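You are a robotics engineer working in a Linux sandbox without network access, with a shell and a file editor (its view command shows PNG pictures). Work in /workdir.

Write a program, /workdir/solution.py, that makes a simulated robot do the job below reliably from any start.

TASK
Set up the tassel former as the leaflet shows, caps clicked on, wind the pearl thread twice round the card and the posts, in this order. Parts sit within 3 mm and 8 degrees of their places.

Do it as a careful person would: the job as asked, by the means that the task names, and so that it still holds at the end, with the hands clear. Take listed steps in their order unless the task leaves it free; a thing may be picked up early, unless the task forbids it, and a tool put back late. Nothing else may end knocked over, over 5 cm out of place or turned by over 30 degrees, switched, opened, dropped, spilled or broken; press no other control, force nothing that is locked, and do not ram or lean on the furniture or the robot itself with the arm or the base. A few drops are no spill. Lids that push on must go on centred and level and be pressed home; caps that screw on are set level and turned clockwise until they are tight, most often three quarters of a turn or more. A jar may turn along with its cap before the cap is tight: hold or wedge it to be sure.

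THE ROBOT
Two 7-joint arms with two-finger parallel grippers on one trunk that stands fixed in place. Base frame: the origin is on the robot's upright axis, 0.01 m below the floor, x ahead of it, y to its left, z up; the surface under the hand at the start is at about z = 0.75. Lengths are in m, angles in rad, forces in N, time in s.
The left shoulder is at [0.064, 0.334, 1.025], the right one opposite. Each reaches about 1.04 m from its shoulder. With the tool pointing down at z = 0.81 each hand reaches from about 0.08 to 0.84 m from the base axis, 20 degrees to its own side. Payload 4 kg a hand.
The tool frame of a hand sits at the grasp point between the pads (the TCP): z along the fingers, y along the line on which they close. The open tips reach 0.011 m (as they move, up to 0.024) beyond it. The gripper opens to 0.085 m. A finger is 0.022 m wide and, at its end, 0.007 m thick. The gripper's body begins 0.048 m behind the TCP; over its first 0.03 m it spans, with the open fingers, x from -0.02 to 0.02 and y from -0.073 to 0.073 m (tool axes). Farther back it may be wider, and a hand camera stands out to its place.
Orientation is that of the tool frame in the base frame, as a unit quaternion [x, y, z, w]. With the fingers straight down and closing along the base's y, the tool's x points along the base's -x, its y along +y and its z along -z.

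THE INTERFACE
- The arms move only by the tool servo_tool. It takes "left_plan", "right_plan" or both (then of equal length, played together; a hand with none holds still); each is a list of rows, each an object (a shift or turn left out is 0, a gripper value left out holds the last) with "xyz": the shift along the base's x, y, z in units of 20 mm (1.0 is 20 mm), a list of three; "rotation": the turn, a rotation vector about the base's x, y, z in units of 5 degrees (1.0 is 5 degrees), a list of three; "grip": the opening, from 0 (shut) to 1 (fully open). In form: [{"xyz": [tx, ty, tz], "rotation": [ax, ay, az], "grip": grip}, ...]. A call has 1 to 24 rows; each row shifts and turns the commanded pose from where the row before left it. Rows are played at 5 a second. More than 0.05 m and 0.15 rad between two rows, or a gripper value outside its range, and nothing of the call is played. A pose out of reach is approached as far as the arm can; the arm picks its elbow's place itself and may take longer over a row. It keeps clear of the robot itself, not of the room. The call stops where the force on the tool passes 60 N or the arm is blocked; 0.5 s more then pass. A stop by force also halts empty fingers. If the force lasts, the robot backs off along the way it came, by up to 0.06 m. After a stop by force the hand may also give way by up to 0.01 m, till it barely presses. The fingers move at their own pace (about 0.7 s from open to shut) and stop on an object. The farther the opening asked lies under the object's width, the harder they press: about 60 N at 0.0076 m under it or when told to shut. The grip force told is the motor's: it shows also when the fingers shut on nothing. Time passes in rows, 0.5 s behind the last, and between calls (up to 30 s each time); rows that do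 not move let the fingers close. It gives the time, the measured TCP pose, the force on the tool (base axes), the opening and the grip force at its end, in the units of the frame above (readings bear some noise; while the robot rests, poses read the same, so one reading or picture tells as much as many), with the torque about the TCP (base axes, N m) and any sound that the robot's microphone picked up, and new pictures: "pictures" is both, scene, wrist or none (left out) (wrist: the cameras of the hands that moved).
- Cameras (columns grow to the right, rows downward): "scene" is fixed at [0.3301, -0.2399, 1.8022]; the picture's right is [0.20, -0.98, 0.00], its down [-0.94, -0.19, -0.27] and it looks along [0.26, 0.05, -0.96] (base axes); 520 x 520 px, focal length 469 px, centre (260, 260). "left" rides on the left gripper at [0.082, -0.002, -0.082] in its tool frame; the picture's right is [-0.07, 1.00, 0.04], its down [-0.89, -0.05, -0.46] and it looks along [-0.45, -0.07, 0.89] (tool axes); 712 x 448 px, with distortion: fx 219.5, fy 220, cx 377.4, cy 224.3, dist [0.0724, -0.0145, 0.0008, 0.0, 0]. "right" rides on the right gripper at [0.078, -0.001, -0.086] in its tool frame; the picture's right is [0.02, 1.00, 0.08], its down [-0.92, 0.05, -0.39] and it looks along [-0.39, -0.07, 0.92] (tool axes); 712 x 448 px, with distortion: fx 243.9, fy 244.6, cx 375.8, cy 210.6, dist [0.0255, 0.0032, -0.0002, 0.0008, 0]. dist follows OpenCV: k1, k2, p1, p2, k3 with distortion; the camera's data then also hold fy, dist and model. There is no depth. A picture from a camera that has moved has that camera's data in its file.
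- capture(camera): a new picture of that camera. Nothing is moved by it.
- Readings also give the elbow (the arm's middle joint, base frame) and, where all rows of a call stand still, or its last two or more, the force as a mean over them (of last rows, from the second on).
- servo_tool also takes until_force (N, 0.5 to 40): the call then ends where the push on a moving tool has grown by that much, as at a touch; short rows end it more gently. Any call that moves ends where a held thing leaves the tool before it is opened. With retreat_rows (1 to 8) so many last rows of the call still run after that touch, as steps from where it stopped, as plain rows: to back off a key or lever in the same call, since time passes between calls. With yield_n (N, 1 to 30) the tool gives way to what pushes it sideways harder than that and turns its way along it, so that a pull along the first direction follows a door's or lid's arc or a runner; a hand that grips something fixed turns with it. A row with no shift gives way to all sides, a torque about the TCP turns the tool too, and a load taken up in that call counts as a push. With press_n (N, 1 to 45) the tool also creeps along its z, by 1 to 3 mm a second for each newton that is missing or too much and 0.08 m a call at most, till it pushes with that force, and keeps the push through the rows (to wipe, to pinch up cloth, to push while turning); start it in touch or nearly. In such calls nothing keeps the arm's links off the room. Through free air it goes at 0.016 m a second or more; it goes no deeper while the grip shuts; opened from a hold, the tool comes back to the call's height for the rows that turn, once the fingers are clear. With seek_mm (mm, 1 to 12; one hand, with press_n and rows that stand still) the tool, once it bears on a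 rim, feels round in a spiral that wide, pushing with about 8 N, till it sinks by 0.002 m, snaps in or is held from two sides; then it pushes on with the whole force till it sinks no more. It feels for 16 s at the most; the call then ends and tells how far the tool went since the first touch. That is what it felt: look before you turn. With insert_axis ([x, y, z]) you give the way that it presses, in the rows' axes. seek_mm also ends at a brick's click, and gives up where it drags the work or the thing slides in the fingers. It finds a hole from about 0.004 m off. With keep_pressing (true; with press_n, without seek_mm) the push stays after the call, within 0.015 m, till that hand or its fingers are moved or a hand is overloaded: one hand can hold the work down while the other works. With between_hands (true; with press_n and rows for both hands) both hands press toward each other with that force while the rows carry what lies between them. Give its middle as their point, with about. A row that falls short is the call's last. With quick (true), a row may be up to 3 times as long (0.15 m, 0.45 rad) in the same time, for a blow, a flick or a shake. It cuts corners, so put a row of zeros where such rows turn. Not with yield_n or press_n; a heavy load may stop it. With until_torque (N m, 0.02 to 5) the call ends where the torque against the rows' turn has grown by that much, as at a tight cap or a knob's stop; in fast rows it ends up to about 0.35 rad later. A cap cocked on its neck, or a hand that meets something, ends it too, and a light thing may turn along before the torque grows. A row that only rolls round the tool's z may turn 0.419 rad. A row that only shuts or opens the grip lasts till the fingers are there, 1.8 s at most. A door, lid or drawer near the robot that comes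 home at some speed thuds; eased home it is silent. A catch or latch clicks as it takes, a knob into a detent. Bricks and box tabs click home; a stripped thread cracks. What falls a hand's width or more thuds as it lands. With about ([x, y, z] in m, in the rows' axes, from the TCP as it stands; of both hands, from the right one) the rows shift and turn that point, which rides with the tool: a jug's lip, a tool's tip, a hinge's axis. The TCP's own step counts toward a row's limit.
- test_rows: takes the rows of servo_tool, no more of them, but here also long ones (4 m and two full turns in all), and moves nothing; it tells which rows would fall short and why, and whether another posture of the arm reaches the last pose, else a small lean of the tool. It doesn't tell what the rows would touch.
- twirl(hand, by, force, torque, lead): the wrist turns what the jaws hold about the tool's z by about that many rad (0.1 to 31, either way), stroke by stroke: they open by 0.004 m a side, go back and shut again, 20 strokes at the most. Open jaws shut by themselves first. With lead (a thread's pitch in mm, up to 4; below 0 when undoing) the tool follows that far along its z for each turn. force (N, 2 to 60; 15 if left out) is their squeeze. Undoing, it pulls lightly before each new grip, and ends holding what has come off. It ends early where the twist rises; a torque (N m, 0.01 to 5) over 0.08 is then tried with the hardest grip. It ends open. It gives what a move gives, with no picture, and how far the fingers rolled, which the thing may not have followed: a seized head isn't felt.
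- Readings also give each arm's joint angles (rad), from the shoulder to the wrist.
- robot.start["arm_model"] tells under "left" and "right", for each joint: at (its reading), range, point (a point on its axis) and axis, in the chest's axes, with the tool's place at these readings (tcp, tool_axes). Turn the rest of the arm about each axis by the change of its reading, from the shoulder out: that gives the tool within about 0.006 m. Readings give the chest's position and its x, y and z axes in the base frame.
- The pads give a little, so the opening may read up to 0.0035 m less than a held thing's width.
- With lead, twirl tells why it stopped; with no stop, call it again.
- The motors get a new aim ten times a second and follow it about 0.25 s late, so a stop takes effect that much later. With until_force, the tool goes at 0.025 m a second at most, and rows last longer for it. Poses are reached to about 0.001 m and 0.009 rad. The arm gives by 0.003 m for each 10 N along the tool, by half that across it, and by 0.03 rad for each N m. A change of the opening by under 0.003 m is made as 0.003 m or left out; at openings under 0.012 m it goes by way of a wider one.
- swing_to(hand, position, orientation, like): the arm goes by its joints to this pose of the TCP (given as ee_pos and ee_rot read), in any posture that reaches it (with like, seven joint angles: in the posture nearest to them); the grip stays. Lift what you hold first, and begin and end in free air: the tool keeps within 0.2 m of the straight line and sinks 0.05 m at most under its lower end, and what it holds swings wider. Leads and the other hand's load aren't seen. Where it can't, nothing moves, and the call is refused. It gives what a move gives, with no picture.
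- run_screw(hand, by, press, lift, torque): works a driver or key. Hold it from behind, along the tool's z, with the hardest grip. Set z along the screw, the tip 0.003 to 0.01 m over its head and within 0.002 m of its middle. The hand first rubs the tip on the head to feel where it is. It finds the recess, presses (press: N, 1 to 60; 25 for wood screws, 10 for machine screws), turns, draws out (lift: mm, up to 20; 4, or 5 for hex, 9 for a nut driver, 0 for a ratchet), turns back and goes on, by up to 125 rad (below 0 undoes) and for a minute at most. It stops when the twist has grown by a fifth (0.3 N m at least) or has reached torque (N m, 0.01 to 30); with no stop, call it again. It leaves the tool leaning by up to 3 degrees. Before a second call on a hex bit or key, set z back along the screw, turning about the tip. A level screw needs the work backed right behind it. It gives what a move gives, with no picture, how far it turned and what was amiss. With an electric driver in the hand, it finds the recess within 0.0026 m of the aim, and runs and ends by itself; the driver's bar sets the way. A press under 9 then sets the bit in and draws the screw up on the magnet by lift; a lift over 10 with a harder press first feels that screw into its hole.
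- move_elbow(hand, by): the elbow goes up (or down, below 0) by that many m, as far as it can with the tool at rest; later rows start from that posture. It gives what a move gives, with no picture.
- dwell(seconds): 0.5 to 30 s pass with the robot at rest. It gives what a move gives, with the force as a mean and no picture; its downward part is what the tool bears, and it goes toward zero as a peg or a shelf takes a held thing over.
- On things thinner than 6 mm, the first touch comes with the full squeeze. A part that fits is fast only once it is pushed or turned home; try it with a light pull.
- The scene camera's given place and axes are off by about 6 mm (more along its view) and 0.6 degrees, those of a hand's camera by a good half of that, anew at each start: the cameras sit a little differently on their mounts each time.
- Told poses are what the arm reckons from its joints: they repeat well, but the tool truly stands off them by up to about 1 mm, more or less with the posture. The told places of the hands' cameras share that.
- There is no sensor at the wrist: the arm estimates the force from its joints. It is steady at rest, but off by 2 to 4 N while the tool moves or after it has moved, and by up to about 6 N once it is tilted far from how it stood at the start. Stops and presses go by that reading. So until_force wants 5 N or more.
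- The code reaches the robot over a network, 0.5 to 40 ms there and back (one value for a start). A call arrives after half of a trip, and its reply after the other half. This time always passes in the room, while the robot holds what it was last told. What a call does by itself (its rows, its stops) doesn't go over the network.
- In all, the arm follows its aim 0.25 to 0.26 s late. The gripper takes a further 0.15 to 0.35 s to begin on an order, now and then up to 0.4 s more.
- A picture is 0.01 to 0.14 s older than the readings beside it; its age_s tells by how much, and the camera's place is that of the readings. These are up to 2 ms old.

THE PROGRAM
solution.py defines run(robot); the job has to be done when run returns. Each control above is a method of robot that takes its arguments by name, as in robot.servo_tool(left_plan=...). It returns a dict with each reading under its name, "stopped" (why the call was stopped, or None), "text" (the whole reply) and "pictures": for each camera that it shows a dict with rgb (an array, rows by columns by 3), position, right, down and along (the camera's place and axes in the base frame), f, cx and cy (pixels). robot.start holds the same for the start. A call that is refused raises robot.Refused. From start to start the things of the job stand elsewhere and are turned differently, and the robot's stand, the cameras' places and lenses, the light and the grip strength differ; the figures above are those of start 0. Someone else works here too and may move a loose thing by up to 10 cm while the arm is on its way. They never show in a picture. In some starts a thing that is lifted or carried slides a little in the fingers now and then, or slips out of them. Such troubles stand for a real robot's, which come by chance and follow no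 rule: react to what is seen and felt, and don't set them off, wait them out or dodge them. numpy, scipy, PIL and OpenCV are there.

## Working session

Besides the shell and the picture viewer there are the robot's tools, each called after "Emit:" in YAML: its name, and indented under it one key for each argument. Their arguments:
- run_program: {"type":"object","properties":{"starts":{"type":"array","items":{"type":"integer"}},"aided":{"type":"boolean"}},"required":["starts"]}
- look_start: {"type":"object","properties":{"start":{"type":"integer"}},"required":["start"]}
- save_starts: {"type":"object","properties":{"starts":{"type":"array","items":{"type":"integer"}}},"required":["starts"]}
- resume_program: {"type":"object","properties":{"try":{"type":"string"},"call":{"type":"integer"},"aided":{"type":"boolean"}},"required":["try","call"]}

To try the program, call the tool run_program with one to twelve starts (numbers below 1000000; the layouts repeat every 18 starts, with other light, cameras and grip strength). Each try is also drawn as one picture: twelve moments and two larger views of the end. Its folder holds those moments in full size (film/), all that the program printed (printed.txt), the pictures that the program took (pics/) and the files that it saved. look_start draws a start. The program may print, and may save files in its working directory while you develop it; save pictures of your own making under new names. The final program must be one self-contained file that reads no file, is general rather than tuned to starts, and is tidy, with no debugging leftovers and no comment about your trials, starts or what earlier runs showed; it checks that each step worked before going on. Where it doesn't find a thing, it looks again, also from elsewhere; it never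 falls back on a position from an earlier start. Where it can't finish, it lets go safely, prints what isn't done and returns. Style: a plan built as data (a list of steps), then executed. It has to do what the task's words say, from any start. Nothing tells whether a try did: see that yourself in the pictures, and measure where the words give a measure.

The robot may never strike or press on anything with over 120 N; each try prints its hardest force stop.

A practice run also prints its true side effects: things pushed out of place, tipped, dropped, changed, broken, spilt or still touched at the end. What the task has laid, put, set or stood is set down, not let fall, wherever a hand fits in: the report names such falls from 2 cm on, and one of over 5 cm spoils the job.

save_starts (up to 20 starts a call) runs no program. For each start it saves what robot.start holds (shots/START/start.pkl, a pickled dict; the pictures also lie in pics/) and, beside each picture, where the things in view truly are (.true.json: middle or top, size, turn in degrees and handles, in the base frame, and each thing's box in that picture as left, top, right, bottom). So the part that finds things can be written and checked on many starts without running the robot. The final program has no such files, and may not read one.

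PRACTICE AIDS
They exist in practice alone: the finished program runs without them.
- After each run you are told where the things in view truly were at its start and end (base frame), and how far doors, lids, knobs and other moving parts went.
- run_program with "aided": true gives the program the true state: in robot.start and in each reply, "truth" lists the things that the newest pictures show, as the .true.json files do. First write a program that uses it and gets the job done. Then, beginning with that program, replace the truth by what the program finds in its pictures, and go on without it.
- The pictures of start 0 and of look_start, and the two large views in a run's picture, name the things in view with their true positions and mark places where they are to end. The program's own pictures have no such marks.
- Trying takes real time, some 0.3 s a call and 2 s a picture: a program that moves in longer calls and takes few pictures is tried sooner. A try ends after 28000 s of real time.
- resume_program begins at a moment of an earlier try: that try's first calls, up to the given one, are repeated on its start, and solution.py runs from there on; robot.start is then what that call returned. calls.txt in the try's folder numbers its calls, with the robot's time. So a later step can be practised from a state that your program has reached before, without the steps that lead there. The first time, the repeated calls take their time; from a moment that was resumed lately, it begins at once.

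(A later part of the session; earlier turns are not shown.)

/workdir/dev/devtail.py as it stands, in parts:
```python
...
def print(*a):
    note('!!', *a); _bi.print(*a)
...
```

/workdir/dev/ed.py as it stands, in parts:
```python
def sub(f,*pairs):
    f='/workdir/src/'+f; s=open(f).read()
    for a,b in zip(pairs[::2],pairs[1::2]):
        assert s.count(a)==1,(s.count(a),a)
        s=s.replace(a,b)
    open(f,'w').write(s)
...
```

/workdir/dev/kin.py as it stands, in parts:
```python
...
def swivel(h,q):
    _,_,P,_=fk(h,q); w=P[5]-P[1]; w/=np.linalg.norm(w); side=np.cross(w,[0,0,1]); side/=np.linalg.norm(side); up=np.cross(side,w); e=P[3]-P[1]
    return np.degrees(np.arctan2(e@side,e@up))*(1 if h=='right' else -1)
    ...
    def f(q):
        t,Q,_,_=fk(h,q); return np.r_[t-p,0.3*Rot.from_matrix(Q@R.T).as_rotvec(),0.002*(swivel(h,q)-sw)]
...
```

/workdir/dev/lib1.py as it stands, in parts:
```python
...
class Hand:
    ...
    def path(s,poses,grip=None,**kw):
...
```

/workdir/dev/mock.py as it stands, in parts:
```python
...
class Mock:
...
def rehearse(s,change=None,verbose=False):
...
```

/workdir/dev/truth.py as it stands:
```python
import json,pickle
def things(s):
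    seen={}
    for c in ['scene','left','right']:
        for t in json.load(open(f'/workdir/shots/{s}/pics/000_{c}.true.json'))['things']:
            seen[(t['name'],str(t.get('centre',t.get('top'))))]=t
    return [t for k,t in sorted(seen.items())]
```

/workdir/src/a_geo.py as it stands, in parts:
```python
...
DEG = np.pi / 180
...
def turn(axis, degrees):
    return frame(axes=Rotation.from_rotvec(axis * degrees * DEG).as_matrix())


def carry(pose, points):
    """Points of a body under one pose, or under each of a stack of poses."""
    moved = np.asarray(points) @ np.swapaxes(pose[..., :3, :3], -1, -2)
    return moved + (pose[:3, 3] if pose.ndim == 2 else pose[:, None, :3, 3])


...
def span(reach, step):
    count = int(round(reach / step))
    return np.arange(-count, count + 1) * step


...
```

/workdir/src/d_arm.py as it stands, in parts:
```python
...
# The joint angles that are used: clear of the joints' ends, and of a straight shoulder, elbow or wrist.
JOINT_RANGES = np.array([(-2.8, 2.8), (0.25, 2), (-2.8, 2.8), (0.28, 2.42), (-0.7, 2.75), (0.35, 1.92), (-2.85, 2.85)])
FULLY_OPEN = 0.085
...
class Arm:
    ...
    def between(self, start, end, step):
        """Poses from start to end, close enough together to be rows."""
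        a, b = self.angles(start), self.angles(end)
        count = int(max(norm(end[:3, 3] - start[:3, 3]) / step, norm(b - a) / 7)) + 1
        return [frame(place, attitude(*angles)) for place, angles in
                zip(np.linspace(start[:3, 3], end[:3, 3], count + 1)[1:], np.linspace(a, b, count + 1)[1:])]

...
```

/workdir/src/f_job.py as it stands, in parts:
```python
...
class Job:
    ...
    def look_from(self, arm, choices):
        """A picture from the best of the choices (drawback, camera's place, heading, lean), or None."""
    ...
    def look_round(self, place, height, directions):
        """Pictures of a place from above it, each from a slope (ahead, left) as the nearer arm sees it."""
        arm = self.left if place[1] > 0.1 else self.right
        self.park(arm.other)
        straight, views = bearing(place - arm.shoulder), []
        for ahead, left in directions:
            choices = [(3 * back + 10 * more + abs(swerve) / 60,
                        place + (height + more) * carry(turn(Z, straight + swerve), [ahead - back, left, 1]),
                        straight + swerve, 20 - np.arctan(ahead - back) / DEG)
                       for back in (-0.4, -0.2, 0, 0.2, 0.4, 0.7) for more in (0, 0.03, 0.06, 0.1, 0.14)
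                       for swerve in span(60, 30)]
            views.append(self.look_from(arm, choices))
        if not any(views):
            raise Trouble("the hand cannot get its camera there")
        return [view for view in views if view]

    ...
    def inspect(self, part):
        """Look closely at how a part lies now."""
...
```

```bash
cd /workdir && cat dev/off.py dev/ed.py dev/ims.py dev/z.py dev/rec.py dev/tr.py
```

```text
# offline helpers
import sys,pickle,glob,time
SRC=sorted(glob.glob('/workdir/src/[a-z]_*.py'))
exec(compile(''.join(open(f).read() for f in SRC),'all','exec'))
np.set_printoptions(precision=2,suppress=True,linewidth=200)
def load(run):
    L=pickle.load(open(f'/workdir/runs/{run}/log.pkl','rb')); return L
def mkview(d,cams):
    c=cams.get(d['cam']) or cams.setdefault(d['cam'],Camera(d))
    if d['cam']=='scene': v=View(c,d)
    else:
        T=frame(d['p'],d['R']); v=View(c,d,[(T@p,h) for p,h in gripper_boxes(d['gap'],carry(inv(T),d['position']))],T,d['gap'])
    v.d=d; return v
def true(d,name): return [t for t in d['truth'] if name in t['name'] and 'centre' in t]
def tpose(t,foot=False):
    p=np.array(t['centre'],float)
    if foot: p[2]=t['foot_top_z'][0]
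    return frame(p)@turn(Z,wrap(t['yaw']-90,180))
def draw(v,items,centre=None,hw=None,N=320,mask=False,gamma=0.7):
    im=(255*(np.clip(v.rgb-BLACK,0,255)/255.)**gamma).astype(np.uint8)
    if mask: im[cv2.resize(v.depth,im.shape[1::-1],interpolation=0)<8,2]=160
    if centre is None: k=1;o=np.zeros(2)
    else:
        c=carry(inv(v.pose),centre); r=hw*v.camera.focal[0]/max(c[2],0.02); k=N/2/r; o=v.camera.project(c)[0]-r
        im=cv2.warpAffine(im,np.array([[k,0,-o[0]*k],[0,k,-o[1]*k]]),(N,N),flags=cv2.INTER_CUBIC)
    im=np.ascontiguousarray(im)
    for sh,T in items:
        px,n,l=outline(v,sh,(inv(v.pose)@T)[None])
        for (a,b),w in zip((px[0]-o)*k,l[0]):
            if w>0: cv2.line(im,tuple(((a*.8+b*.2)*16).astype(int)),tuple(((a*.2+b*.8)*16).astype(int)),(0,255,255),1,cv2.LINE_AA,4)
    return im
def sheet(ims,c,out='/workdir/v/a.png'):
    ims=list(ims)+[ims[0]*0]*(-len(ims)%c)
    cv2.imwrite(out,np.vstack([np.hstack(ims[i:i+c]) for i in range(0,len(ims),c)])[...,::-1])
def label(im,s): cv2.putText(im,s,(2,12),0,0.42,(255,255,0)); return im
RUNS=['008_start%d'%i for i in (0,1,4,5,6,7,8,68)]
def setup(run):
    """cameras calibrated from the true places"""
    L=load(run);cams={}
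    V=[mkview(d,cams) for d in L if d['tag']=='calib']; d=V[4].d
    tb=true(d,'board')[0]; s=tb['size'][0]/0.48; S=tpose(true(d,'stand')[0],True); B=tpose(tb); B[2,3]=S[2,3]
    sh=make_shapes(s); PAD=pad_shape()
    F=[mkview(x,cams) for x in [d for d in L if d['tag']=='calib'][:1]+[d for d in L if d['tag']=='fingers'][2:]]
    for v in V: v.expect(None)
    for FF,re in (([],(8,6,4,3,2)),(F,(6,4,3,2,1.5))):
        parts=lambda x:(nudged(cams['right'].mount,x[:6]),nudged(B,[x[6],x[7],x[8],0,0,x[9]]),nudged(S,[x[10],x[11],x[8],0,0,x[12]]))
        def layout(x):
            m,b,st=parts(x); k=np.diag([1+x[13]]*3+[1])
            return [(v,sh[n],inv(v.told@m)@T@k) for v in V for n,T in (('board',b),('stand',st))]+[(v,PAD,inv(v.told@m)@v.tool@np.diag([1,k,1,1])@frame([0,v.gap/2,tip_reach(v.gap)])) for v in FF for k in (1,-1)]
        x=settle(layout,[.004]*3+[.007]*3+[.01,.01,.01,.03,.01,.01,.03,.02],re)
        cams['right'].mount,B,S=parts(x)
    info=(cams['right'].mount[:3,3]*1000,(S-tpose(true(d,'stand')[0],True))[:3,3]*1000,round(x[13]*100,2))
    return L,cams,s,sh,B,S,info
def bench_of(run):
    L=load(run);cams={}
    sv=mkview([d for d in L if d['tag']=='survey'][1],cams)
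    b=Bench.discover(sv)
    V=[sv]+[mkview(d,cams) for d in L if d['tag']=='calib']
    F=[mkview(x,cams) for x in [d for d in L if d['tag']=='calib'][:1]+[d for d in L if d['tag']=='fingers'][2:]]
    b.calibrate(V,F,False); b.lf=b.find_leaflet(V[:6])
    return L,cams,b,V
def err(part,tr):
    key=dict(post='grooved',card='lamin').get(part.kind,part.kind)
    ts=[t for t in tr if key in t['name'] and 'centre' in t]
    if not ts: return 'no truth'
    t=min(ts,key=lambda t:norm(part.place-t['centre']))
    return f"{(part.place+(part.kind=="post")*.0043*part.pose[:3,2]-t["centre"])*1000} yaw {wrap(bearing(part.pose[:3,1])-t['yaw'],180):.1f} tilt {angle(part.pose[:3,2],Z):.0f}/{t['tilt']}"
import os
def rdir(run): return '/workdir/runs/%s_start%s'%tuple(run.split('_'))
_NAMES = dict(post='grooved post', collar='post collar', card='laminate former card', cap='red post cap', bead='teal end bead', reel='reel holder', stand='winding stand', board='maroon winding board')
def pic(run,R,n,c): return sorted(glob.glob('%s/pics/*_%s.png'%(rdir(run),c)),key=lambda f:int(f.split('/')[-1].split('_')[0]))[sum(c in x[2]['pictures'] for x in R[:n])]
def reply(run,R,n):
    r=dict(R[n][2]); r['pictures']={c:dict(p,rgb=cv2.imread(pic(run,R,n,c))[...,::-1].copy()) for c,p in r['pictures'].items()}; return r
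class Fake:
    class Refused(Exception): pass
    class End(BaseException): pass
    def __init__(s,run,stop=9999):
        s.run,s.n,s.stop=run,0,stop; s.R=pickle.load(open(rdir(run)+'/rec.pkl','rb')); s.start=reply(run,s.R,0)
    def __getattr__(s,name):
        def f(**kw):
            s.n+=1
            if s.n>s.stop or s.R[s.n][0]!=name: raise s.End((s.n,name))
            return reply(s.run,s.R,s.n)
        return f
def note(*a,**k): pass
show=stash=versus=note
def stashes(run,tag='',lo=0,hi=9999):
    fk=Fake(run); job=Job(fk)
    for s in pickle.load(open(rdir(run)+'/stash.pkl','rb')):
        if tag not in s['tag'] or not lo<=s['n']<=hi: continue
        b=job.bench=Bench(s['bench']['board'],s['bench']['stand'],s['bench']['scale']); vars(b).update(s['bench']); vars(job).update(s['job'])
        for d in s['parts']:
            p=Part(d['kind'],b.shapes[d['kind']],d['pose']); vars(p).update(d); b.parts.append(p)
        for n in range(s['n']+1): job.right.reading.update({k:v for k,v in fk.R[n][2].items() if k!='pictures'})
        for a in job.arms:
            d=s['arms'][a.name]; vars(a.camera).update(d['cam']); a.hold,a.width=d['hold'],d['width']; a.part=None if d['part'] is None else b.parts[d['part']]
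        V=[]
        for d in s['views']:
            v=View(getattr(job,d['name']).camera,reply(run,fk.R,d['n'])['pictures'][d['name']],d['robot_boxes'],d['tool'],d['gap']); v.told=d['told']; v.n=d['n']; V.append(v)
        yield s,job,V,None if s['part'] is None else b.parts[s['part']]
def vs(s,kind,pose):
    n,ts=s['truth'][_NAMES[kind]]; p=pose[:3,3]+(kind=='post')*0.0043*pose[:3,2]; t=min(ts,key=lambda t:norm(p-t['centre'])); c=np.array(t['centre'])
    if kind in('stand','reel'): c[2]=t['foot_top_z'][0]
    return np.r_[(p-c)*1000,wrap(bearing(pose[:3,1])-t['yaw'],180)*(kind not in('cap','bead','reel')),angle(pose[:3,2],Z),t['tilt']]
def sub(f,*pairs):
    f='/workdir/src/'+f; s=open(f).read()
    for a,b in zip(pairs[::2],pairs[1::2]):
        assert s.count(a)==1,(s.count(a),a)
        s=s.replace(a,b)
    open(f,'w').write(s)
def between(f,a,b,new):
    f='/workdir/src/'+f; s=open(f).read(); assert s.count(a)==1,(s.count(a),a); i=s.index(a); j=s.index(b,i+1) if b else len(s)
    open(f,'w').write(s[:i]+new+s[j:])
import sys,pickle,cv2,numpy as np,os
# ims.py run[:tag[:from-to]] ...
ims=[]
for a in sys.argv[1:]:
    r,tag,rng=(a.split(':')+['',''])[:3]; lo,hi=map(int,(rng or '0-9999').split('-'))
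    ims+=[im for n,t,im in pickle.load(open('/workdir/runs/%s_start%s/ims.pkl'%tuple(r.split('_')),'rb')) if tag in t and lo<=n<=hi]
c=min(8,len(ims)); ims+=[ims[0]*0]*(-len(ims)%c)
cv2.imwrite('/workdir/v/a.png',np.vstack([np.hstack(ims[i:i+c]) for i in range(0,len(ims),c)])[...,::-1])
# z.py run:call:x,y,z|kind:halfwidth ...
from off import *
ims=[]; N=int(os.environ.get('N',400))
for a in sys.argv[1:]:
    run,ns,w,hw=(a.split(':')+['',''])[:4]; fk=Fake(run)
    for n in map(int,ns.split(',')):
        if n<0: n=[i for i,x in enumerate(fk.R) if x[2]['pictures']][n]
        while not fk.R[n][2]['pictures']: n-=1
        r=reply(run,fk.R,n); c,p=list(r['pictures'].items())[0]; v=View(Camera(p),p)
        if not w: ims.append(label(draw(v,[]),f'{run} {n}')); continue
        if ',' in w: ctr=np.array(eval(w))
        else: ctr=min([np.array(t['centre']) for t in r['truth'] if t['name']==_NAMES[w]] if 0 else [np.array(t['centre']) for t in r['truth'] if w in t['name']],key=lambda q:norm(q-p['position']))
        ims.append(label(draw(v,[],ctr,float(hw),N),f'{run} {n}'))
sheet(ims,min(len(ims),1600//ims[0].shape[1]))
import sys,pickle,numpy as np
np.set_printoptions(precision=1,suppress=True,linewidth=200)
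R=pickle.load(open('/workdir/runs/%s_start%s/rec.pkl'%tuple(sys.argv[1].split('_')),'rb'))
for n in range(int(sys.argv[2]),int(sys.argv[3])+1):
    name,kw,r=R[n]; h=kw.get('hand') or kw.get('camera') or ('left' if 'left_plan' in kw else 'right')
    if name=='capture': print(n,'capture',h); continue
    rows=kw.get(h+'_plan',[]); s=sum((np.array(x.get('xyz',[0,0,0.])) for x in rows),np.zeros(3))*20
    print(n,name[:5],h[0],len(rows),s,{k:v for k,v in kw.items() if 'plan' not in k and k not in('like','orientation','position','hand')},'->',np.array(r[h+'_ee_pos'])*1000,np.array(r[h+'_ft_force']),round(r[h+'_finger_gap']*1000,1),r[h+'_grasp_force'],str(r['stopped'])[:50] if r['stopped'] else '',r.get('heard',''),[k for k in r if 'reach' in k] or '',*([np.array(r[h+'_joint angles'])] if 'j' in sys.argv else []))
# tr.py run name : when did things of this name move
import sys,pickle,numpy as np
R=pickle.load(open('/workdir/runs/%s_start%s/rec.pkl'%tuple(sys.argv[1].split('_')),'rb')); last=None
for n,(name,kw,r) in enumerate(R):
    if not r['pictures'] or (len(sys.argv)>3 and not int(sys.argv[3])<=n<=int(sys.argv[4])): continue
    t=[(t['centre'],t.get('yaw'),t.get('tilt')) for t in r['truth'] if sys.argv[2] in t['name'] and 'centre' in t]
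    if t and (last is None or any(min(np.abs(np.subtract(a[0],b[0])).max() for b in last)>0.0015 for a in t)): print(n,t); last=t
```

```bash
cd /workdir/dev && python3 - <<'E'
from ed import *
sub('f_job.py','(3 * back + 10 * more','(3 * abs(back) + 10 * more')
E
ls ../runs | head -40; ls ../v | head -30; cat ../start0/pics/000_scene.true.json 2>/dev/null | head -5
```

```text
002_start14
004_start0
004_start4
005_start2
006_start2
007_start2
008_start0
008_start1
008_start4
008_start5
008_start6
008_start68
008_start7
008_start8
009_start0
009_start2
010_start0
010_start1
010_start3
010_start4
010_start6
010_start7
a.png
b.png
m0.png
m1.png
m2.png
```

View /workdir/start0/pics/000_scene.png

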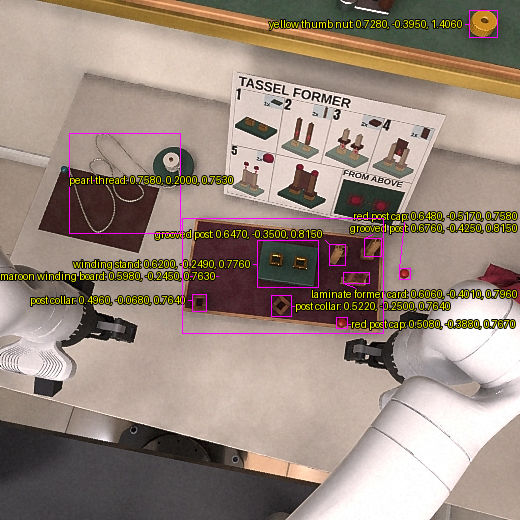

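```bash
cd /workdir/dev && (python3 mock.py 0 1 2 3 4 5 6 7 8 > /tmp/m0.txt 2>&1 & python3 mock.py 9 10 11 12 13 14 15 16 17 > /tmp/m1.txt 2>&1; wait); cat /tmp/m0.txt /tmp/m1.txt | cut -c1-220 | uniq -c
```

```text
      4 thread wound twice round: the fingers cannot get at the bead
      1 Not done: thread wound twice round
      1 0 calls 199 elbows 28 rows 1691 low elbow 0.95 near 0.15 [(55, 'right', array([-0.76,  0.92, -0.38,  1.88,  2.11, -0.94, -0.54])), (57, 'right', array([-0.93,  1.22, -0.91,  1.32,  2.86, -0.98, -1.29]))] 24
      1 card in the grooves: the right arm has no posture for its way
      1 card in the grooves: no loose card is to be seen
      4 thread wound twice round: the fingers cannot get at the bead
      1 Not done: thread wound twice round
      1 1 calls 317 elbows 81 rows 1954 low elbow 0.86 near 0.15 [(47, 'right', array([-0.91,  0.98, -0.64,  1.92,  2.31, -0.77, -0.68])), (49, 'right', array([-1.28,  1.63, -1.57,  1.98,  4.16, -0.64, -2.43]))] 27
      1 left post in its socket: the right arm has no posture for its way
      4 thread wound twice round: the fingers cannot get at the bead
      1 Not done: thread wound twice round
      1 2 calls 277 elbows 81 rows 1658 low elbow 0.84 near 0.15 [(55, 'right', array([ 0.56,  0.49,  0.31,  2.2 , -3.45,  0.24,  3.14])), (66, 'right', array([ 0.79,  0.73, -0.1 ,  2.12, -0.47, -0.47,  0.29]))] 27
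      1 left post in its socket: the right arm has no posture for its way
      1 card in the grooves: there is no free way for the right hand
      4 thread wound twice round: the fingers cannot get at the bead
      1 Not done: thread wound twice round
      1 3 calls 191 elbows 35 rows 1503 low elbow 0.61 near 0.16 [(41, 'right', array([-1.15,  1.31, -1.24,  2.03,  1.19,  0.09,  0.3 ])), (42, 'right', array([ 0.62,  0.43,  0.26,  2.15, -0.86, -0.17,  0.54]))] 22
      1 card in the grooves: the right arm has no posture for its way
      1 card in the grooves: no loose card is to be seen
      4 thread wound twice round: the fingers cannot get at the bead
      1 Not done: thread wound twice round
      1 4 calls 201 elbows 23 rows 1793 low elbow 1.01 near 0.15 [(79, 'right', array([-0.1 ,  0.99,  0.02,  1.28,  2.39, -1.2 , -0.91])), (80, 'right', array([-0.11,  1.06,  0.02,  1.28,  2.37, -1.15, -0.86]))] 26
      1 collar on the left post: the right arm has no posture for its way
      1 collar on the left post: no loose collar is to be seen
      1 collar on the left post: the right arm has no posture for its way
      1 collar on the left post: no loose collar is to be seen
      1 collar on the left post: the right arm has no posture for its way
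      1 collar on the left post: no loose collar is to be seen
      1 collar on the left post: the right arm has no posture for its way
      1 Not done: collar on the left post; card in the grooves; cap clicked on the right post; cap clicked on the left post; thread wound twice round
      1 5 calls 221 elbows 47 rows 1451 low elbow 0.83 near 0.14 [] 12
      1 collar on the left post: the right arm has no posture for its way
      1 collar on the left post: no loose collar is to be seen
      4 thread wound twice round: the fingers cannot get at the bead
      1 Not done: thread wound twice round
      1 6 calls 237 elbows 44 rows 1918 low elbow 0.95 near 0.16 [(41, 'right', array([ 0.63,  0.51,  0.43,  2.02, -0.45, -0.05,  0.11])), (43, 'right', array([ 0.51,  1.02,  1.25,  2.04,  1.13, -1.04, -1.39]))] 24
      1 left post in its socket: the right arm has no posture for its way
      4 thread wound twice round: the fingers cannot get at the bead
      1 Not done: thread wound twice round
      1 7 calls 181 elbows 26 rows 1647 low elbow 1.00 near 0.12 [(37, 'right', array([ 1.3 ,  0.95,  0.59,  1.94, -1.37, -0.53,  0.24])), (39, 'right', array([ 0.72,  0.68,  0.39,  2.28,  3.07,  0.84, -3.4 ]))] 20
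      1 collar on the left post: the right arm has no posture for its way
      1 collar on the left post: no loose collar is to be seen
      1 The former is set up and the thread is wound twice round it.
      1 8 calls 248 elbows 48 rows 2033 low elbow 0.74 near 0.15 [(38, 'right', array([-1.1 ,  1.01, -0.91,  2.06,  1.66, -0.32, -0.34])), (42, 'right', array([-0.53,  0.62, -0.35,  2.05, -0.08, -0.21,  0.36]))] 27
      1 cap clicked on the right post: the right arm has no posture for its way
      1 cap clicked on the left post: the right arm has no posture for its way
      1 The former is set up and the thread is wound twice round it.
      1 9 calls 198 elbows 43 rows 1606 low elbow 0.87 near 0.07 [(36, 'right', array([ 0.45,  0.75,  0.21,  1.62, -2.19, -0.58,  1.37])), (38, 'right', array([-0.67,  0.66, -0.35,  2.06, -3.17,  0.25,  3.48]))] 19
      1 card in the grooves: there is no free way for the right hand
      4 thread wound twice round: the fingers cannot get at the bead
      1 Not done: thread wound twice round
      1 10 calls 245 elbows 62 rows 1644 low elbow 0.87 near 0.16 [(75, 'right', array([-1.03,  1.28, -1.25,  1.98,  1.04,  0.1 ,  0.39])), (76, 'right', array([ 0.82,  0.7 , -0.11,  2.13, -1.52, -0.73,  0.49]))] 26
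      1 collar on the left post: the right arm has no posture for its way
      1 collar on the left post: no loose collar is to be seen
      1 cap clicked on the left post: the right arm has no posture for its way
      4 thread wound twice round: the fingers cannot get at the bead
      1 Not done: thread wound twice round
      1 11 calls 177 elbows 18 rows 1680 low elbow 1.01 near 0.16 [(89, 'right', array([-0.44,  0.88, -0.7 ,  2.09,  0.41, -0.56,  0.41])), (90, 'right', array([-0.55,  0.7 , -0.87,  2.05,  0.42, -0.33,  0.29]))] 24
      8 cap clicked on the right post: the right arm has no posture for its way
      1 hands clear: the right arm has no posture for its way
      1 Not done: cap clicked on the right post; cap clicked on the left post; thread wound twice round
      1 12 calls 186 elbows 31 rows 1078 low elbow 0.84 near 0.16 [] 21
      4 thread wound twice round: the fingers cannot get at the bead
      1 Not done: thread wound twice round
      1 13 calls 196 elbows 30 rows 1660 low elbow 0.99 near 0.15 [(144, 'right', array([ 0.84,  0.72,  0.26,  2.1 , -1.58, -0.49,  0.51])), (146, 'right', array([-1.21,  1.01, -0.97,  2.06, -2.02, -0.1 ,  3.27]))] 23
      1 cap clicked on the left post: the fingers cannot get at the cap
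      1 The former is set up and the thread is wound twice round it.
      1 14 calls 223 elbows 39 rows 1939 low elbow 0.72 near 0.14 [(111, 'right', array([ 0.4 ,  0.97, -0.64,  1.95, -1.2 , -1.42,  0.52])), (113, 'right', array([-0.36,  1.1 , -1.22,  2.24, -0.64, -1.35,  1.06]))] 15
      1 collar on the left post: the right arm has no posture for its way
      1 collar on the left post: no loose collar is to be seen
      1 collar on the left post: the right arm has no posture for its way
      1 collar on the left post: no loose collar is to be seen
      1 collar on the left post: the right arm has no posture for its way
      1 collar on the left post: no loose collar is to be seen
      1 collar on the left post: the right arm has no posture for its way
      1 Not done: collar on the left post; card in the grooves; cap clicked on the right post; cap clicked on the left post; thread wound twice round
      1 15 calls 202 elbows 48 rows 1468 low elbow 0.96 near 0.15 [(49, 'right', array([-0.89,  1.06, -0.92,  1.79,  1.95, -0.26, -0.73])), (50, 'right', array([-0.67,  1.19, -0.49,  1.07,  2.46, -1.17, -1.12]))] 12
      1 card in the grooves: there is no free way for the right hand
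      4 thread wound twice round: the fingers cannot get at the bead
      1 Not done: thread wound twice round
      1 16 calls 198 elbows 31 rows 1629 low elbow 0.63 near 0.14 [(62, 'right', array([ 0.72,  0.71, -0.15,  2.23, -0.49, -0.57,  0.28])), (64, 'right', array([-0.57,  1.15, -1.3 ,  2.22, -0.94, -0.85,  1.67]))] 25
      4 thread wound twice round: the fingers cannot get at the bead
      1 Not done: thread wound twice round
      1 17 calls 219 elbows 44 rows 1729 low elbow 0.63 near 0.15 [(41, 'right', array([ 0.72,  0.59,  0.41,  1.85, -0.4 ,  0.04,  0.08])), (58, 'right', array([ 1.63,  1.28,  1.17,  1.95, -2.48,  0.04,  1.07]))] 27
```

```bash
cd /workdir/dev && cat kin.py && cat > /tmp/d1.py <<'E'
import sys; sys.path.insert(0,'/workdir/dev')
from mock import *
lo,hi=int(sys.argv[2]),int(sys.argv[3])
o=Mock.out
import inspect
def out(s,**k):
    r=o(s,**k)
    if lo<=s.n<=hi:
        st=[f.function for f in inspect.stack()[1:8]]
        h=sys.argv[4] if len(sys.argv)>4 else 'right'
        R=Rotation.from_quat(r[h+'_ee_rot']).as_matrix(); e=Rotation.from_matrix(R*[1,-1,-1]).as_euler('ZXY',degrees=True)
        print(s.n,st[0][:6],st[3:6],r[h+'_ee_pos'],np.round([e[0],-e[2]]),s.q[h],'sw %.0f'%kin.swivel(h,s.q[h]))
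    if s.n>hi: raise SystemExit
    return r
Mock.out=out
rehearse(int(sys.argv[1]),verbose=1)
E
python3 /tmp/d1.py 0 47 58; python3 /tmp/d1.py 3 34 43
```

```text
import numpy as np,pickle
from scipy.spatial.transform import Rotation as Rot
from scipy.optimize import least_squares
from lib1 import att
M=pickle.load(open('/workdir/shots/0/start.pkl','rb'))['arm_model']
def fk(h,q):
    m=M[h]; R=np.eye(3); t=np.array([0,0,1.0247]); pts=[];ax=[]
    for p,a,q0,qi in zip(m['point'],m['axis'],m['at'],q):
        pts.append(R@p+t); ax.append(R@a)
        Q=Rot.from_rotvec(np.array(a)*(qi-q0)).as_matrix()
        t=t+R@(p-Q@p); R=R@Q
    return R@m['tcp']+t,R@np.array(m['tool_axes']).T,np.array(pts),np.array(ax)
def swivel(h,q):
    _,_,P,_=fk(h,q); w=P[5]-P[1]; w/=np.linalg.norm(w); side=np.cross(w,[0,0,1]); side/=np.linalg.norm(side); up=np.cross(side,w); e=P[3]-P[1]
    return np.degrees(np.arctan2(e@side,e@up))*(1 if h=='right' else -1)
def ik(h,p,R,sw,q0):
    def f(q):
        t,Q,_,_=fk(h,q); return np.r_[t-p,0.3*Rot.from_matrix(Q@R.T).as_rotvec(),0.002*(swivel(h,q)-sw)]
    r=least_squares(f,q0); return r.x,np.abs(r.fun).max()
def follow(h,q,p0,a0,p1,a1,n=30):
    for i in range(1,n+1):
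        p=np.array(p0)+(np.array(p1)-p0)*i/n; R=att(*(np.array(a0)+(np.array(a1)-a0)*i/n))
        for _ in range(2):
            t,Q,P,A=fk(h,q); J=np.r_[np.cross(A,t-P).T,A.T]; e=np.r_[p-t,Rot.from_matrix(R@Q.T).as_rotvec()]
            q=q+J.T@np.linalg.solve(J@J.T+1e-4*np.eye(6),e)
    return q
if __name__=='__main__':
    np.set_printoptions(precision=2,suppress=True,linewidth=200)
    for h,p,q0 in [('left',[0.5,0.25,1.0],[-0.6,1.0,-1.4,1.6,1,1.2,0]),('right',[0.5,-0.3,1.0],[-0.6,1.0,-1.4,1.6,1,1.2,0])]:
      for sw in (50,70):
        q,e=ik(h,p,att(0,20),sw,q0); print(h,sw,q,round(e,4),fk(h,q)[2][3])
    pp,pa=p,(0,20)
    for p,a in [([0.77,-0.23,0.86],(0,30)),([0.62,-0.25,0.8],(-20,30)),([0.7,-0.08,0.8],(20,30)),([0.47,-0.1,0.77],(-70,30)),([0.47,-0.1,0.77],(45,30)),([0.47,-0.1,0.77],(110,30)),([0.6,-0.4,0.83],(90,25)),([0.7,-0.08,0.96],(110,25)),([0.6,0.1,0.77],(30,30)),([0.5,-0.46,0.77],(0,30)),([0.45,-0.25,0.76],(0,65)),([0.45,-0.25,0.77],(0,-25)),([0.45,-0.25,0.77],(90,-25)),([0.45,-0.25,0.77],(90,65)),([0.5,-0.3,1.0],(0,20))]:
        q=follow(h,q,pp,pa,p,a); pp,pa=p,a
        print(p,a,q,round(swivel(h,q)),fk(h,q)[2][3],fk(h,q)[2][5])
== find the things
== right post in its socket
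 plan True right 0.01317495023213297 [-9. 30.  0.] 30.0 30.6875 0
== left post in its socket
 plan True right 0.18505006780774202 [ 4. 30.  0.] 30.0 30.6875 0
47 servo_ ['travel', 'look_from', 'watch'] [ 0.61 -0.22  0.9 ] [ 2. 30.] [-0.52  1.15 -1.56  1.88  1.69  1.32 -1.39] sw 73
48 servo_ ['go', 'lower', 'mount'] [ 0.61 -0.22  0.89] [ 2. 30.] [-0.52  1.16 -1.55  1.88  1.7   1.31 -1.4 ] sw 73
49 servo_ ['lower', 'mount', 'attempt'] [ 0.61 -0.22  0.87] [ 2. 30.] [-0.51  1.2  -1.52  1.91  1.76  1.3  -1.44] sw 73
50 servo_ ['release', 'mount', 'attempt'] [ 0.61 -0.22  0.87] [ 2. 30.] [-0.51  1.2  -1.52  1.91  1.76  1.3  -1.44] sw 73
51 servo_ ['release', 'mount', 'attempt'] [ 0.61 -0.22  0.94] [ 2. 30.] [-0.54  1.09 -1.63  1.82  1.59  1.35 -1.32] sw 73
52 servo_ ['travel', 'park', 'look_round'] [ 0.61 -0.22  0.94] [ 2. 30.] [-0.54  1.09 -1.63  1.82  1.59  1.35 -1.32] sw 73
53 move_e ['move', 'travel', 'look_from'] [ 0.61 -0.22  0.94] [ 2. 30.] [-0.54  1.01 -1.55  1.82  1.54  1.26 -1.31] sw 67
54 servo_ ['travel', 'look_from', 'look_round'] [ 0.55 -0.22  0.9 ] [36. 46.] [-0.92  1.26 -1.62  2.25  1.94  0.85 -0.97] sw 79
55 move_e ['move', 'travel', 'look_from'] [ 0.55 -0.22  0.9 ] [36. 46.] [-0.92  1.11 -1.48  2.25  1.99  0.65 -1.07] sw 67
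56 servo_ ['travel', 'look_from', 'look_round'] [ 0.53 -0.28  0.86] [71. 62.] [-0.76  0.92 -0.38  1.88  2.11 -0.94 -0.54] sw 18
57 move_e ['move', 'travel', 'look_from'] [ 0.53 -0.28  0.86] [71. 62.] [-1.1   1.19 -0.99  1.87  2.82 -0.58 -1.14] sw 52
58 servo_ ['travel', 'look_from', 'look_round'] [ 0.66 -0.35  0.89] [71. 62.] [-0.93  1.22 -0.91  1.32  2.86 -0.98 -1.29] sw 49
== collar on the right post
== find the things
== right post in its socket
 plan True right 0.7473606917515736 [-5. 30.  0.] 30.0 31.212500000000002 0
34 servo_ ['release', 'mount', 'attempt'] [ 0.61 -0.15  0.93] [ 4. 30.] [-0.33  0.91 -1.33  1.77  1.48  1.11 -1.4 ] sw 55
35 servo_ ['travel', 'park', 'look_round'] [ 0.61 -0.15  0.93] [ 4. 30.] [-0.33  0.91 -1.33  1.77  1.48  1.11 -1.4 ] sw 55
36 servo_ ['travel', 'look_from', 'look_round'] [ 0.54 -0.07  0.84] [-12.  62.] [ 0.39  1.13 -0.88  2.06  2.04  1.71 -2.66] sw 45
37 move_e ['move', 'travel', 'look_from'] [ 0.54 -0.07  0.84] [-12.  62.] [ 0.29  1.29 -1.09  2.06  2.15  1.93 -2.54] sw 60
38 servo_ ['travel', 'look_from', 'look_round'] [ 0.55 -0.11  0.91] [ 0. 62.] [ 0.02  1.11 -1.2   2.3   2.25  1.74 -2.36] sw 58
39 move_e ['move', 'travel', 'look_from'] [ 0.55 -0.11  0.91] [ 0. 62.] [-0.03  1.33 -1.42  2.3   2.35  1.98 -2.16] sw 75
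40 servo_ ['travel', 'look_from', 'look_round'] [ 0.57 -0.2   0.91] [24. 62.] [-0.75  1.32 -1.43  2.43  2.66  1.14 -1.67] sw 75
41 move_e ['move', 'travel', 'look_from'] [ 0.57 -0.2   0.91] [24. 62.] [-0.74  1.61 -1.69  2.43  2.55  1.35 -1.33] sw 97
42 servo_ ['travel', 'look_from', 'look_round'] [ 0.6  -0.29  0.87] [48. 62.] [-1.15  1.31 -1.24  2.03  1.19  0.09  0.3 ] sw 67
== left post in its socket
43 servo_ ['travel', 'look_from', 'look_round'] [ 0.58 -0.18  0.91] [ 3. 42.] [ 0.62  0.43  0.26  2.15 -0.86 -0.17  0.54] sw -6
```

```bash
cd /workdir/dev && python3 - <<'E'
from ed import *
between('f_job.py','            choices = [(3 * abs(back)','            views.append(self.look_from(arm, choices))','''            choices = [(3 * abs(back) + 10 * more + abs(swerve) / 60,
                        place + (height + more) * carry(turn(Z, straight + swerve), [ahead - back, left, 1]),
                        straight + swerve, 15 - 0.7 * np.arctan(ahead - back) / DEG)
                       for back in (-0.4, -0.2, 0, 0.2, 0.4, 0.7) for more in (0, 0.03, 0.06, 0.1, 0.14)
                       for swerve in span(45, 15)]
''')
sub('d_arm.py','(0.35, 1.92)','(0.55, 1.92)')
E
(python3 mock.py 0 1 2 3 4 5 6 7 8 > /tmp/m0.txt 2>&1 & python3 mock.py 9 10 11 12 13 14 15 16 17 > /tmp/m1.txt 2>&1; wait); cat /tmp/m0.txt /tmp/m1.txt | cut -c1-220 | uniq -c
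```

```text
      4 thread wound twice round: the fingers cannot get at the bead
      1 Not done: thread wound twice round
      1 0 calls 180 elbows 23 rows 1691 low elbow 1.01 near 0.15 [] 35
      4 thread wound twice round: the fingers cannot get at the bead
      1 Not done: thread wound twice round
      1 1 calls 269 elbows 49 rows 1783 low elbow 0.95 near 0.15 [] 44
      4 thread wound twice round: the fingers cannot get at the bead
      1 Not done: thread wound twice round
      1 2 calls 280 elbows 61 rows 1702 low elbow 0.94 near 0.15 [] 47
      4 thread wound twice round: the fingers cannot get at the bead
      1 Not done: thread wound twice round
      1 3 calls 176 elbows 16 rows 1656 low elbow 0.98 near 0.16 [] 50
      4 thread wound twice round: the fingers cannot get at the bead
      1 Not done: thread wound twice round
      1 4 calls 180 elbows 14 rows 1653 low elbow 0.98 near 0.15 [] 45
      4 thread wound twice round: the fingers cannot get at the bead
      1 Not done: thread wound twice round
      1 5 calls 212 elbows 27 rows 1717 low elbow 0.96 near 0.16 [] 50
      4 thread wound twice round: the fingers cannot get at the bead
      1 Not done: thread wound twice round
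      1 6 calls 270 elbows 44 rows 1844 low elbow 0.93 near 0.16 [] 51
      4 thread wound twice round: the fingers cannot get at the bead
      1 Not done: thread wound twice round
      1 7 calls 175 elbows 15 rows 1655 low elbow 1.04 near 0.12 [] 40
      1 The former is set up and the thread is wound twice round it.
      1 8 calls 189 elbows 18 rows 1842 low elbow 0.98 near 0.15 [] 28
      1 The former is set up and the thread is wound twice round it.
      1 9 calls 184 elbows 19 rows 1841 low elbow 1.01 near 0.16 [] 40
      4 thread wound twice round: the fingers cannot get at the bead
      1 Not done: thread wound twice round
      1 10 calls 254 elbows 41 rows 1744 low elbow 0.93 near 0.15 [] 50
      4 thread wound twice round: the fingers cannot get at the bead
      1 Not done: thread wound twice round
      1 11 calls 175 elbows 14 rows 1596 low elbow 0.98 near 0.16 [] 45
      4 thread wound twice round: the fingers cannot get at the bead
      1 Not done: thread wound twice round
      1 12 calls 238 elbows 43 rows 1718 low elbow 0.95 near 0.17 [] 48
      4 thread wound twice round: the fingers cannot get at the bead
      1 Not done: thread wound twice round
      1 13 calls 170 elbows 12 rows 1628 low elbow 0.99 near 0.15 [] 38
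      1 cap clicked on the left post: the fingers cannot get at the cap
      1 The former is set up and the thread is wound twice round it.
      1 14 calls 191 elbows 18 rows 1879 low elbow 0.93 near 0.15 [] 34
      4 thread wound twice round: the fingers cannot get at the bead
      1 Not done: thread wound twice round
      1 15 calls 269 elbows 50 rows 1738 low elbow 0.94 near 0.14 [] 47
      4 thread wound twice round: the fingers cannot get at the bead
      1 Not done: thread wound twice round
      1 16 calls 177 elbows 17 rows 1697 low elbow 1.01 near 0.15 [] 41
      4 thread wound twice round: the fingers cannot get at the bead
      1 Not done: thread wound twice round
      1 17 calls 174 elbows 18 rows 1581 low elbow 1.06 near 0.15 [] 35
```

```bash
cd /workdir/dev && python3 /tmp/d1.py 2 34 70 | cut -c1-170; V=1 python3 mock.py 0 | tail -12
```

```text
== find the things
== right post in its socket
 plan True right 0.1821795965429645 [-4. 30.  0.] 30.0 30.950000000000006 0
34 move_e ['move', 'travel', 'look_from'] [ 0.61 -0.14  0.88] [-11.  30.] [-0.14  0.94 -1.16  1.73  1.52  1.17 -1.74] sw 50
35 servo_ ['travel', 'look_from', 'watch'] [ 0.61 -0.14  0.88] [-11.  30.] [-0.14  0.94 -1.16  1.73  1.52  1.17 -1.74] sw 50
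36 move_e ['move', 'travel', 'look_from'] [ 0.61 -0.14  0.88] [-11.  30.] [-0.14  0.94 -1.16  1.73  1.52  1.17 -1.74] sw 50
37 servo_ ['travel', 'look_from', 'watch'] [ 0.61 -0.14  0.88] [-11.  30.] [-0.14  0.94 -1.16  1.73  1.52  1.17 -1.74] sw 50
38 servo_ ['go', 'lower', 'mount'] [ 0.61 -0.14  0.88] [-11.  30.] [-0.14  0.95 -1.15  1.73  1.53  1.17 -1.75] sw 50
39 servo_ ['lower', 'mount', 'attempt'] [ 0.61 -0.14  0.86] [-11.  30.] [-0.13  0.98 -1.12  1.75  1.58  1.15 -1.8 ] sw 50
40 servo_ ['release', 'mount', 'attempt'] [ 0.61 -0.14  0.86] [-11.  30.] [-0.13  0.98 -1.12  1.75  1.58  1.15 -1.8 ] sw 50
41 servo_ ['release', 'mount', 'attempt'] [ 0.61 -0.14  0.93] [-11.  30.] [-0.16  0.88 -1.21  1.68  1.43  1.21 -1.65] sw 50
42 move_e ['move', 'travel', 'park'] [ 0.61 -0.14  0.93] [-11.  30.] [-0.16  0.88 -1.21  1.68  1.43  1.21 -1.65] sw 50
43 servo_ ['travel', 'park', 'look_round'] [ 0.61 -0.14  0.93] [-11.  30.] [-0.16  0.88 -1.21  1.68  1.43  1.21 -1.65] sw 50
44 move_e ['move', 'travel', 'park'] [ 0.61 -0.14  0.93] [-11.  30.] [-0.16  0.88 -1.21  1.68  1.43  1.21 -1.65] sw 50
45 servo_ ['travel', 'park', 'look_round'] [ 0.61 -0.14  0.93] [-11.  30.] [-0.16  0.88 -1.21  1.68  1.43  1.21 -1.65] sw 50
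46 servo_ ['travel', 'park', 'look_round'] [ 0.61 -0.14  0.93] [-11.  30.] [-0.16  0.88 -1.21  1.68  1.43  1.21 -1.65] sw 50
47 move_e ['move', 'travel', 'park'] [ 0.61 -0.14  0.93] [-11.  30.] [-0.16  0.88 -1.21  1.68  1.43  1.21 -1.65] sw 50
48 servo_ ['travel', 'park', 'look_round'] [ 0.61 -0.14  0.93] [-11.  30.] [-0.16  0.88 -1.21  1.68  1.43  1.21 -1.65] sw 50
49 move_e ['move', 'travel', 'park'] [ 0.61 -0.14  0.93] [-11.  30.] [-0.16  0.88 -1.21  1.68  1.43  1.21 -1.65] sw 50
50 servo_ ['travel', 'park', 'look_round'] [ 0.61 -0.14  0.93] [-11.  30.] [-0.16  0.88 -1.21  1.68  1.43  1.21 -1.65] sw 50
51 servo_ ['travel', 'look_from', 'look_round'] [ 0.51 -0.06  0.84] [-11.  44.] [ 0.3   0.98 -0.98  2.02  1.78  1.4  -2.46] sw 44
52 move_e ['move', 'travel', 'look_from'] [ 0.51 -0.06  0.84] [-11.  44.] [ 0.19  1.24 -1.32  2.01  1.92  1.76 -2.36] sw 67
53 servo_ ['travel', 'look_from', 'look_round'] [ 0.58 -0.31  0.87] [49. 44.] [-1.11  1.35 -1.53  1.97  1.36  0.68  0.03] sw 80
== left post in its socket
54 servo_ ['travel', 'look_from', 'look_round'] [ 0.57 -0.24  0.86] [ 0. 30.] [-0.53  1.01 -1.33  2.05  1.73  1.08 -1.61] sw 58
55 servo_ ['travel', 'look_from', 'look_round'] [ 0.58 -0.42  0.86] [ 0. 30.] [-1.05  1.07 -1.4   2.04  1.69  0.91 -1.12] sw 63
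 plan True right 0.28218700449522083 [-4. 30.  0.] 30.0 30.950000000000006 0
56 servo_ ['travel', 'pick', 'fetch'] [ 0.66 -0.32  0.88] [-4. 30.] [-0.67  1.04 -1.32  1.77  1.59  1.03 -1.24] sw 60
57 servo_ ['go', 'pick', 'fetch'] [ 0.66 -0.32  0.84] [-4. 30.] [-0.65  1.1  -1.26  1.8   1.7   1.   -1.32] sw 60
58 servo_ ['pick', 'fetch', 'mount'] [ 0.66 -0.32  0.84] [-4. 30.] [-0.65  1.1  -1.26  1.8   1.7   1.   -1.32] sw 60
59 servo_ ['go', 'pick', 'fetch'] [ 0.66 -0.32  0.87] [-4. 30.] [-0.66  1.06 -1.31  1.78  1.62  1.02 -1.26] sw 60
60 servo_ ['travel', 'mount', 'attempt'] [ 0.62 -0.08  0.88] [-11.  30.] [-0.02  1.03 -1.21  1.59  1.55  1.29 -1.73] sw 56
61 move_e ['move', 'travel', 'look_from'] [ 0.62 -0.08  0.88] [-11.  30.] [-0.02  1.03 -1.21  1.59  1.55  1.29 -1.73] sw 56
62 servo_ ['travel', 'look_from', 'watch'] [ 0.62 -0.08  0.88] [-11.  30.] [-0.02  1.03 -1.21  1.59  1.55  1.29 -1.73] sw 56
63 servo_ ['travel', 'look_from', 'watch'] [ 0.62 -0.08  0.88] [-11.  30.] [-0.02  1.03 -1.21  1.59  1.55  1.29 -1.73] sw 56
64 servo_ ['travel', 'look_from', 'watch'] [ 0.62 -0.08  0.88] [-11.  30.] [-0.02  1.03 -1.21  1.59  1.55  1.29 -1.73] sw 56
65 servo_ ['travel', 'look_from', 'watch'] [ 0.62 -0.08  0.88] [-11.  30.] [-0.02  1.03 -1.21  1.59  1.55  1.29 -1.73] sw 56
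66 move_e ['move', 'travel', 'look_from'] [ 0.62 -0.08  0.88] [-11.  30.] [-0.02  1.03 -1.21  1.59  1.55  1.29 -1.73] sw 56
67 servo_ ['travel', 'look_from', 'watch'] [ 0.62 -0.08  0.88] [-11.  30.] [-0.02  1.03 -1.21  1.59  1.55  1.29 -1.73] sw 56
68 move_e ['move', 'travel', 'look_from'] [ 0.62 -0.08  0.88] [-11.  30.] [-0.02  1.03 -1.21  1.59  1.55  1.29 -1.73] sw 56
69 servo_ ['travel', 'look_from', 'watch'] [ 0.62 -0.08  0.88] [-11.  30.] [-0.02  1.03 -1.21  1.59  1.55  1.29 -1.73] sw 56
70 servo_ ['go', 'lower', 'mount'] [ 0.62 -0.08  0.88] [-11.  30.] [-0.02  1.04 -1.2   1.59  1.56  1.29 -1.74] sw 56
== cap clicked on the right post
 plan True right 0.9680624327271935 [30. 15.  0.] 15.0 36.25 0
== cap clicked on the left post
 plan True right 1.0780872464725326 [30. 15.  0.] 15.0 36.25 0
== thread wound twice round
 plan False left 3.8439468171151843 [15. 15.  0.] 15.0 30.6875 0
thread wound twice round: the fingers cannot get at the bead
thread wound twice round: the fingers cannot get at the bead
thread wound twice round: the fingers cannot get at the bead
thread wound twice round: the fingers cannot get at the bead
Not done: thread wound twice round
0 calls 180 elbows 23 rows 1691 low elbow 1.01 near 0.15 [] 26
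```

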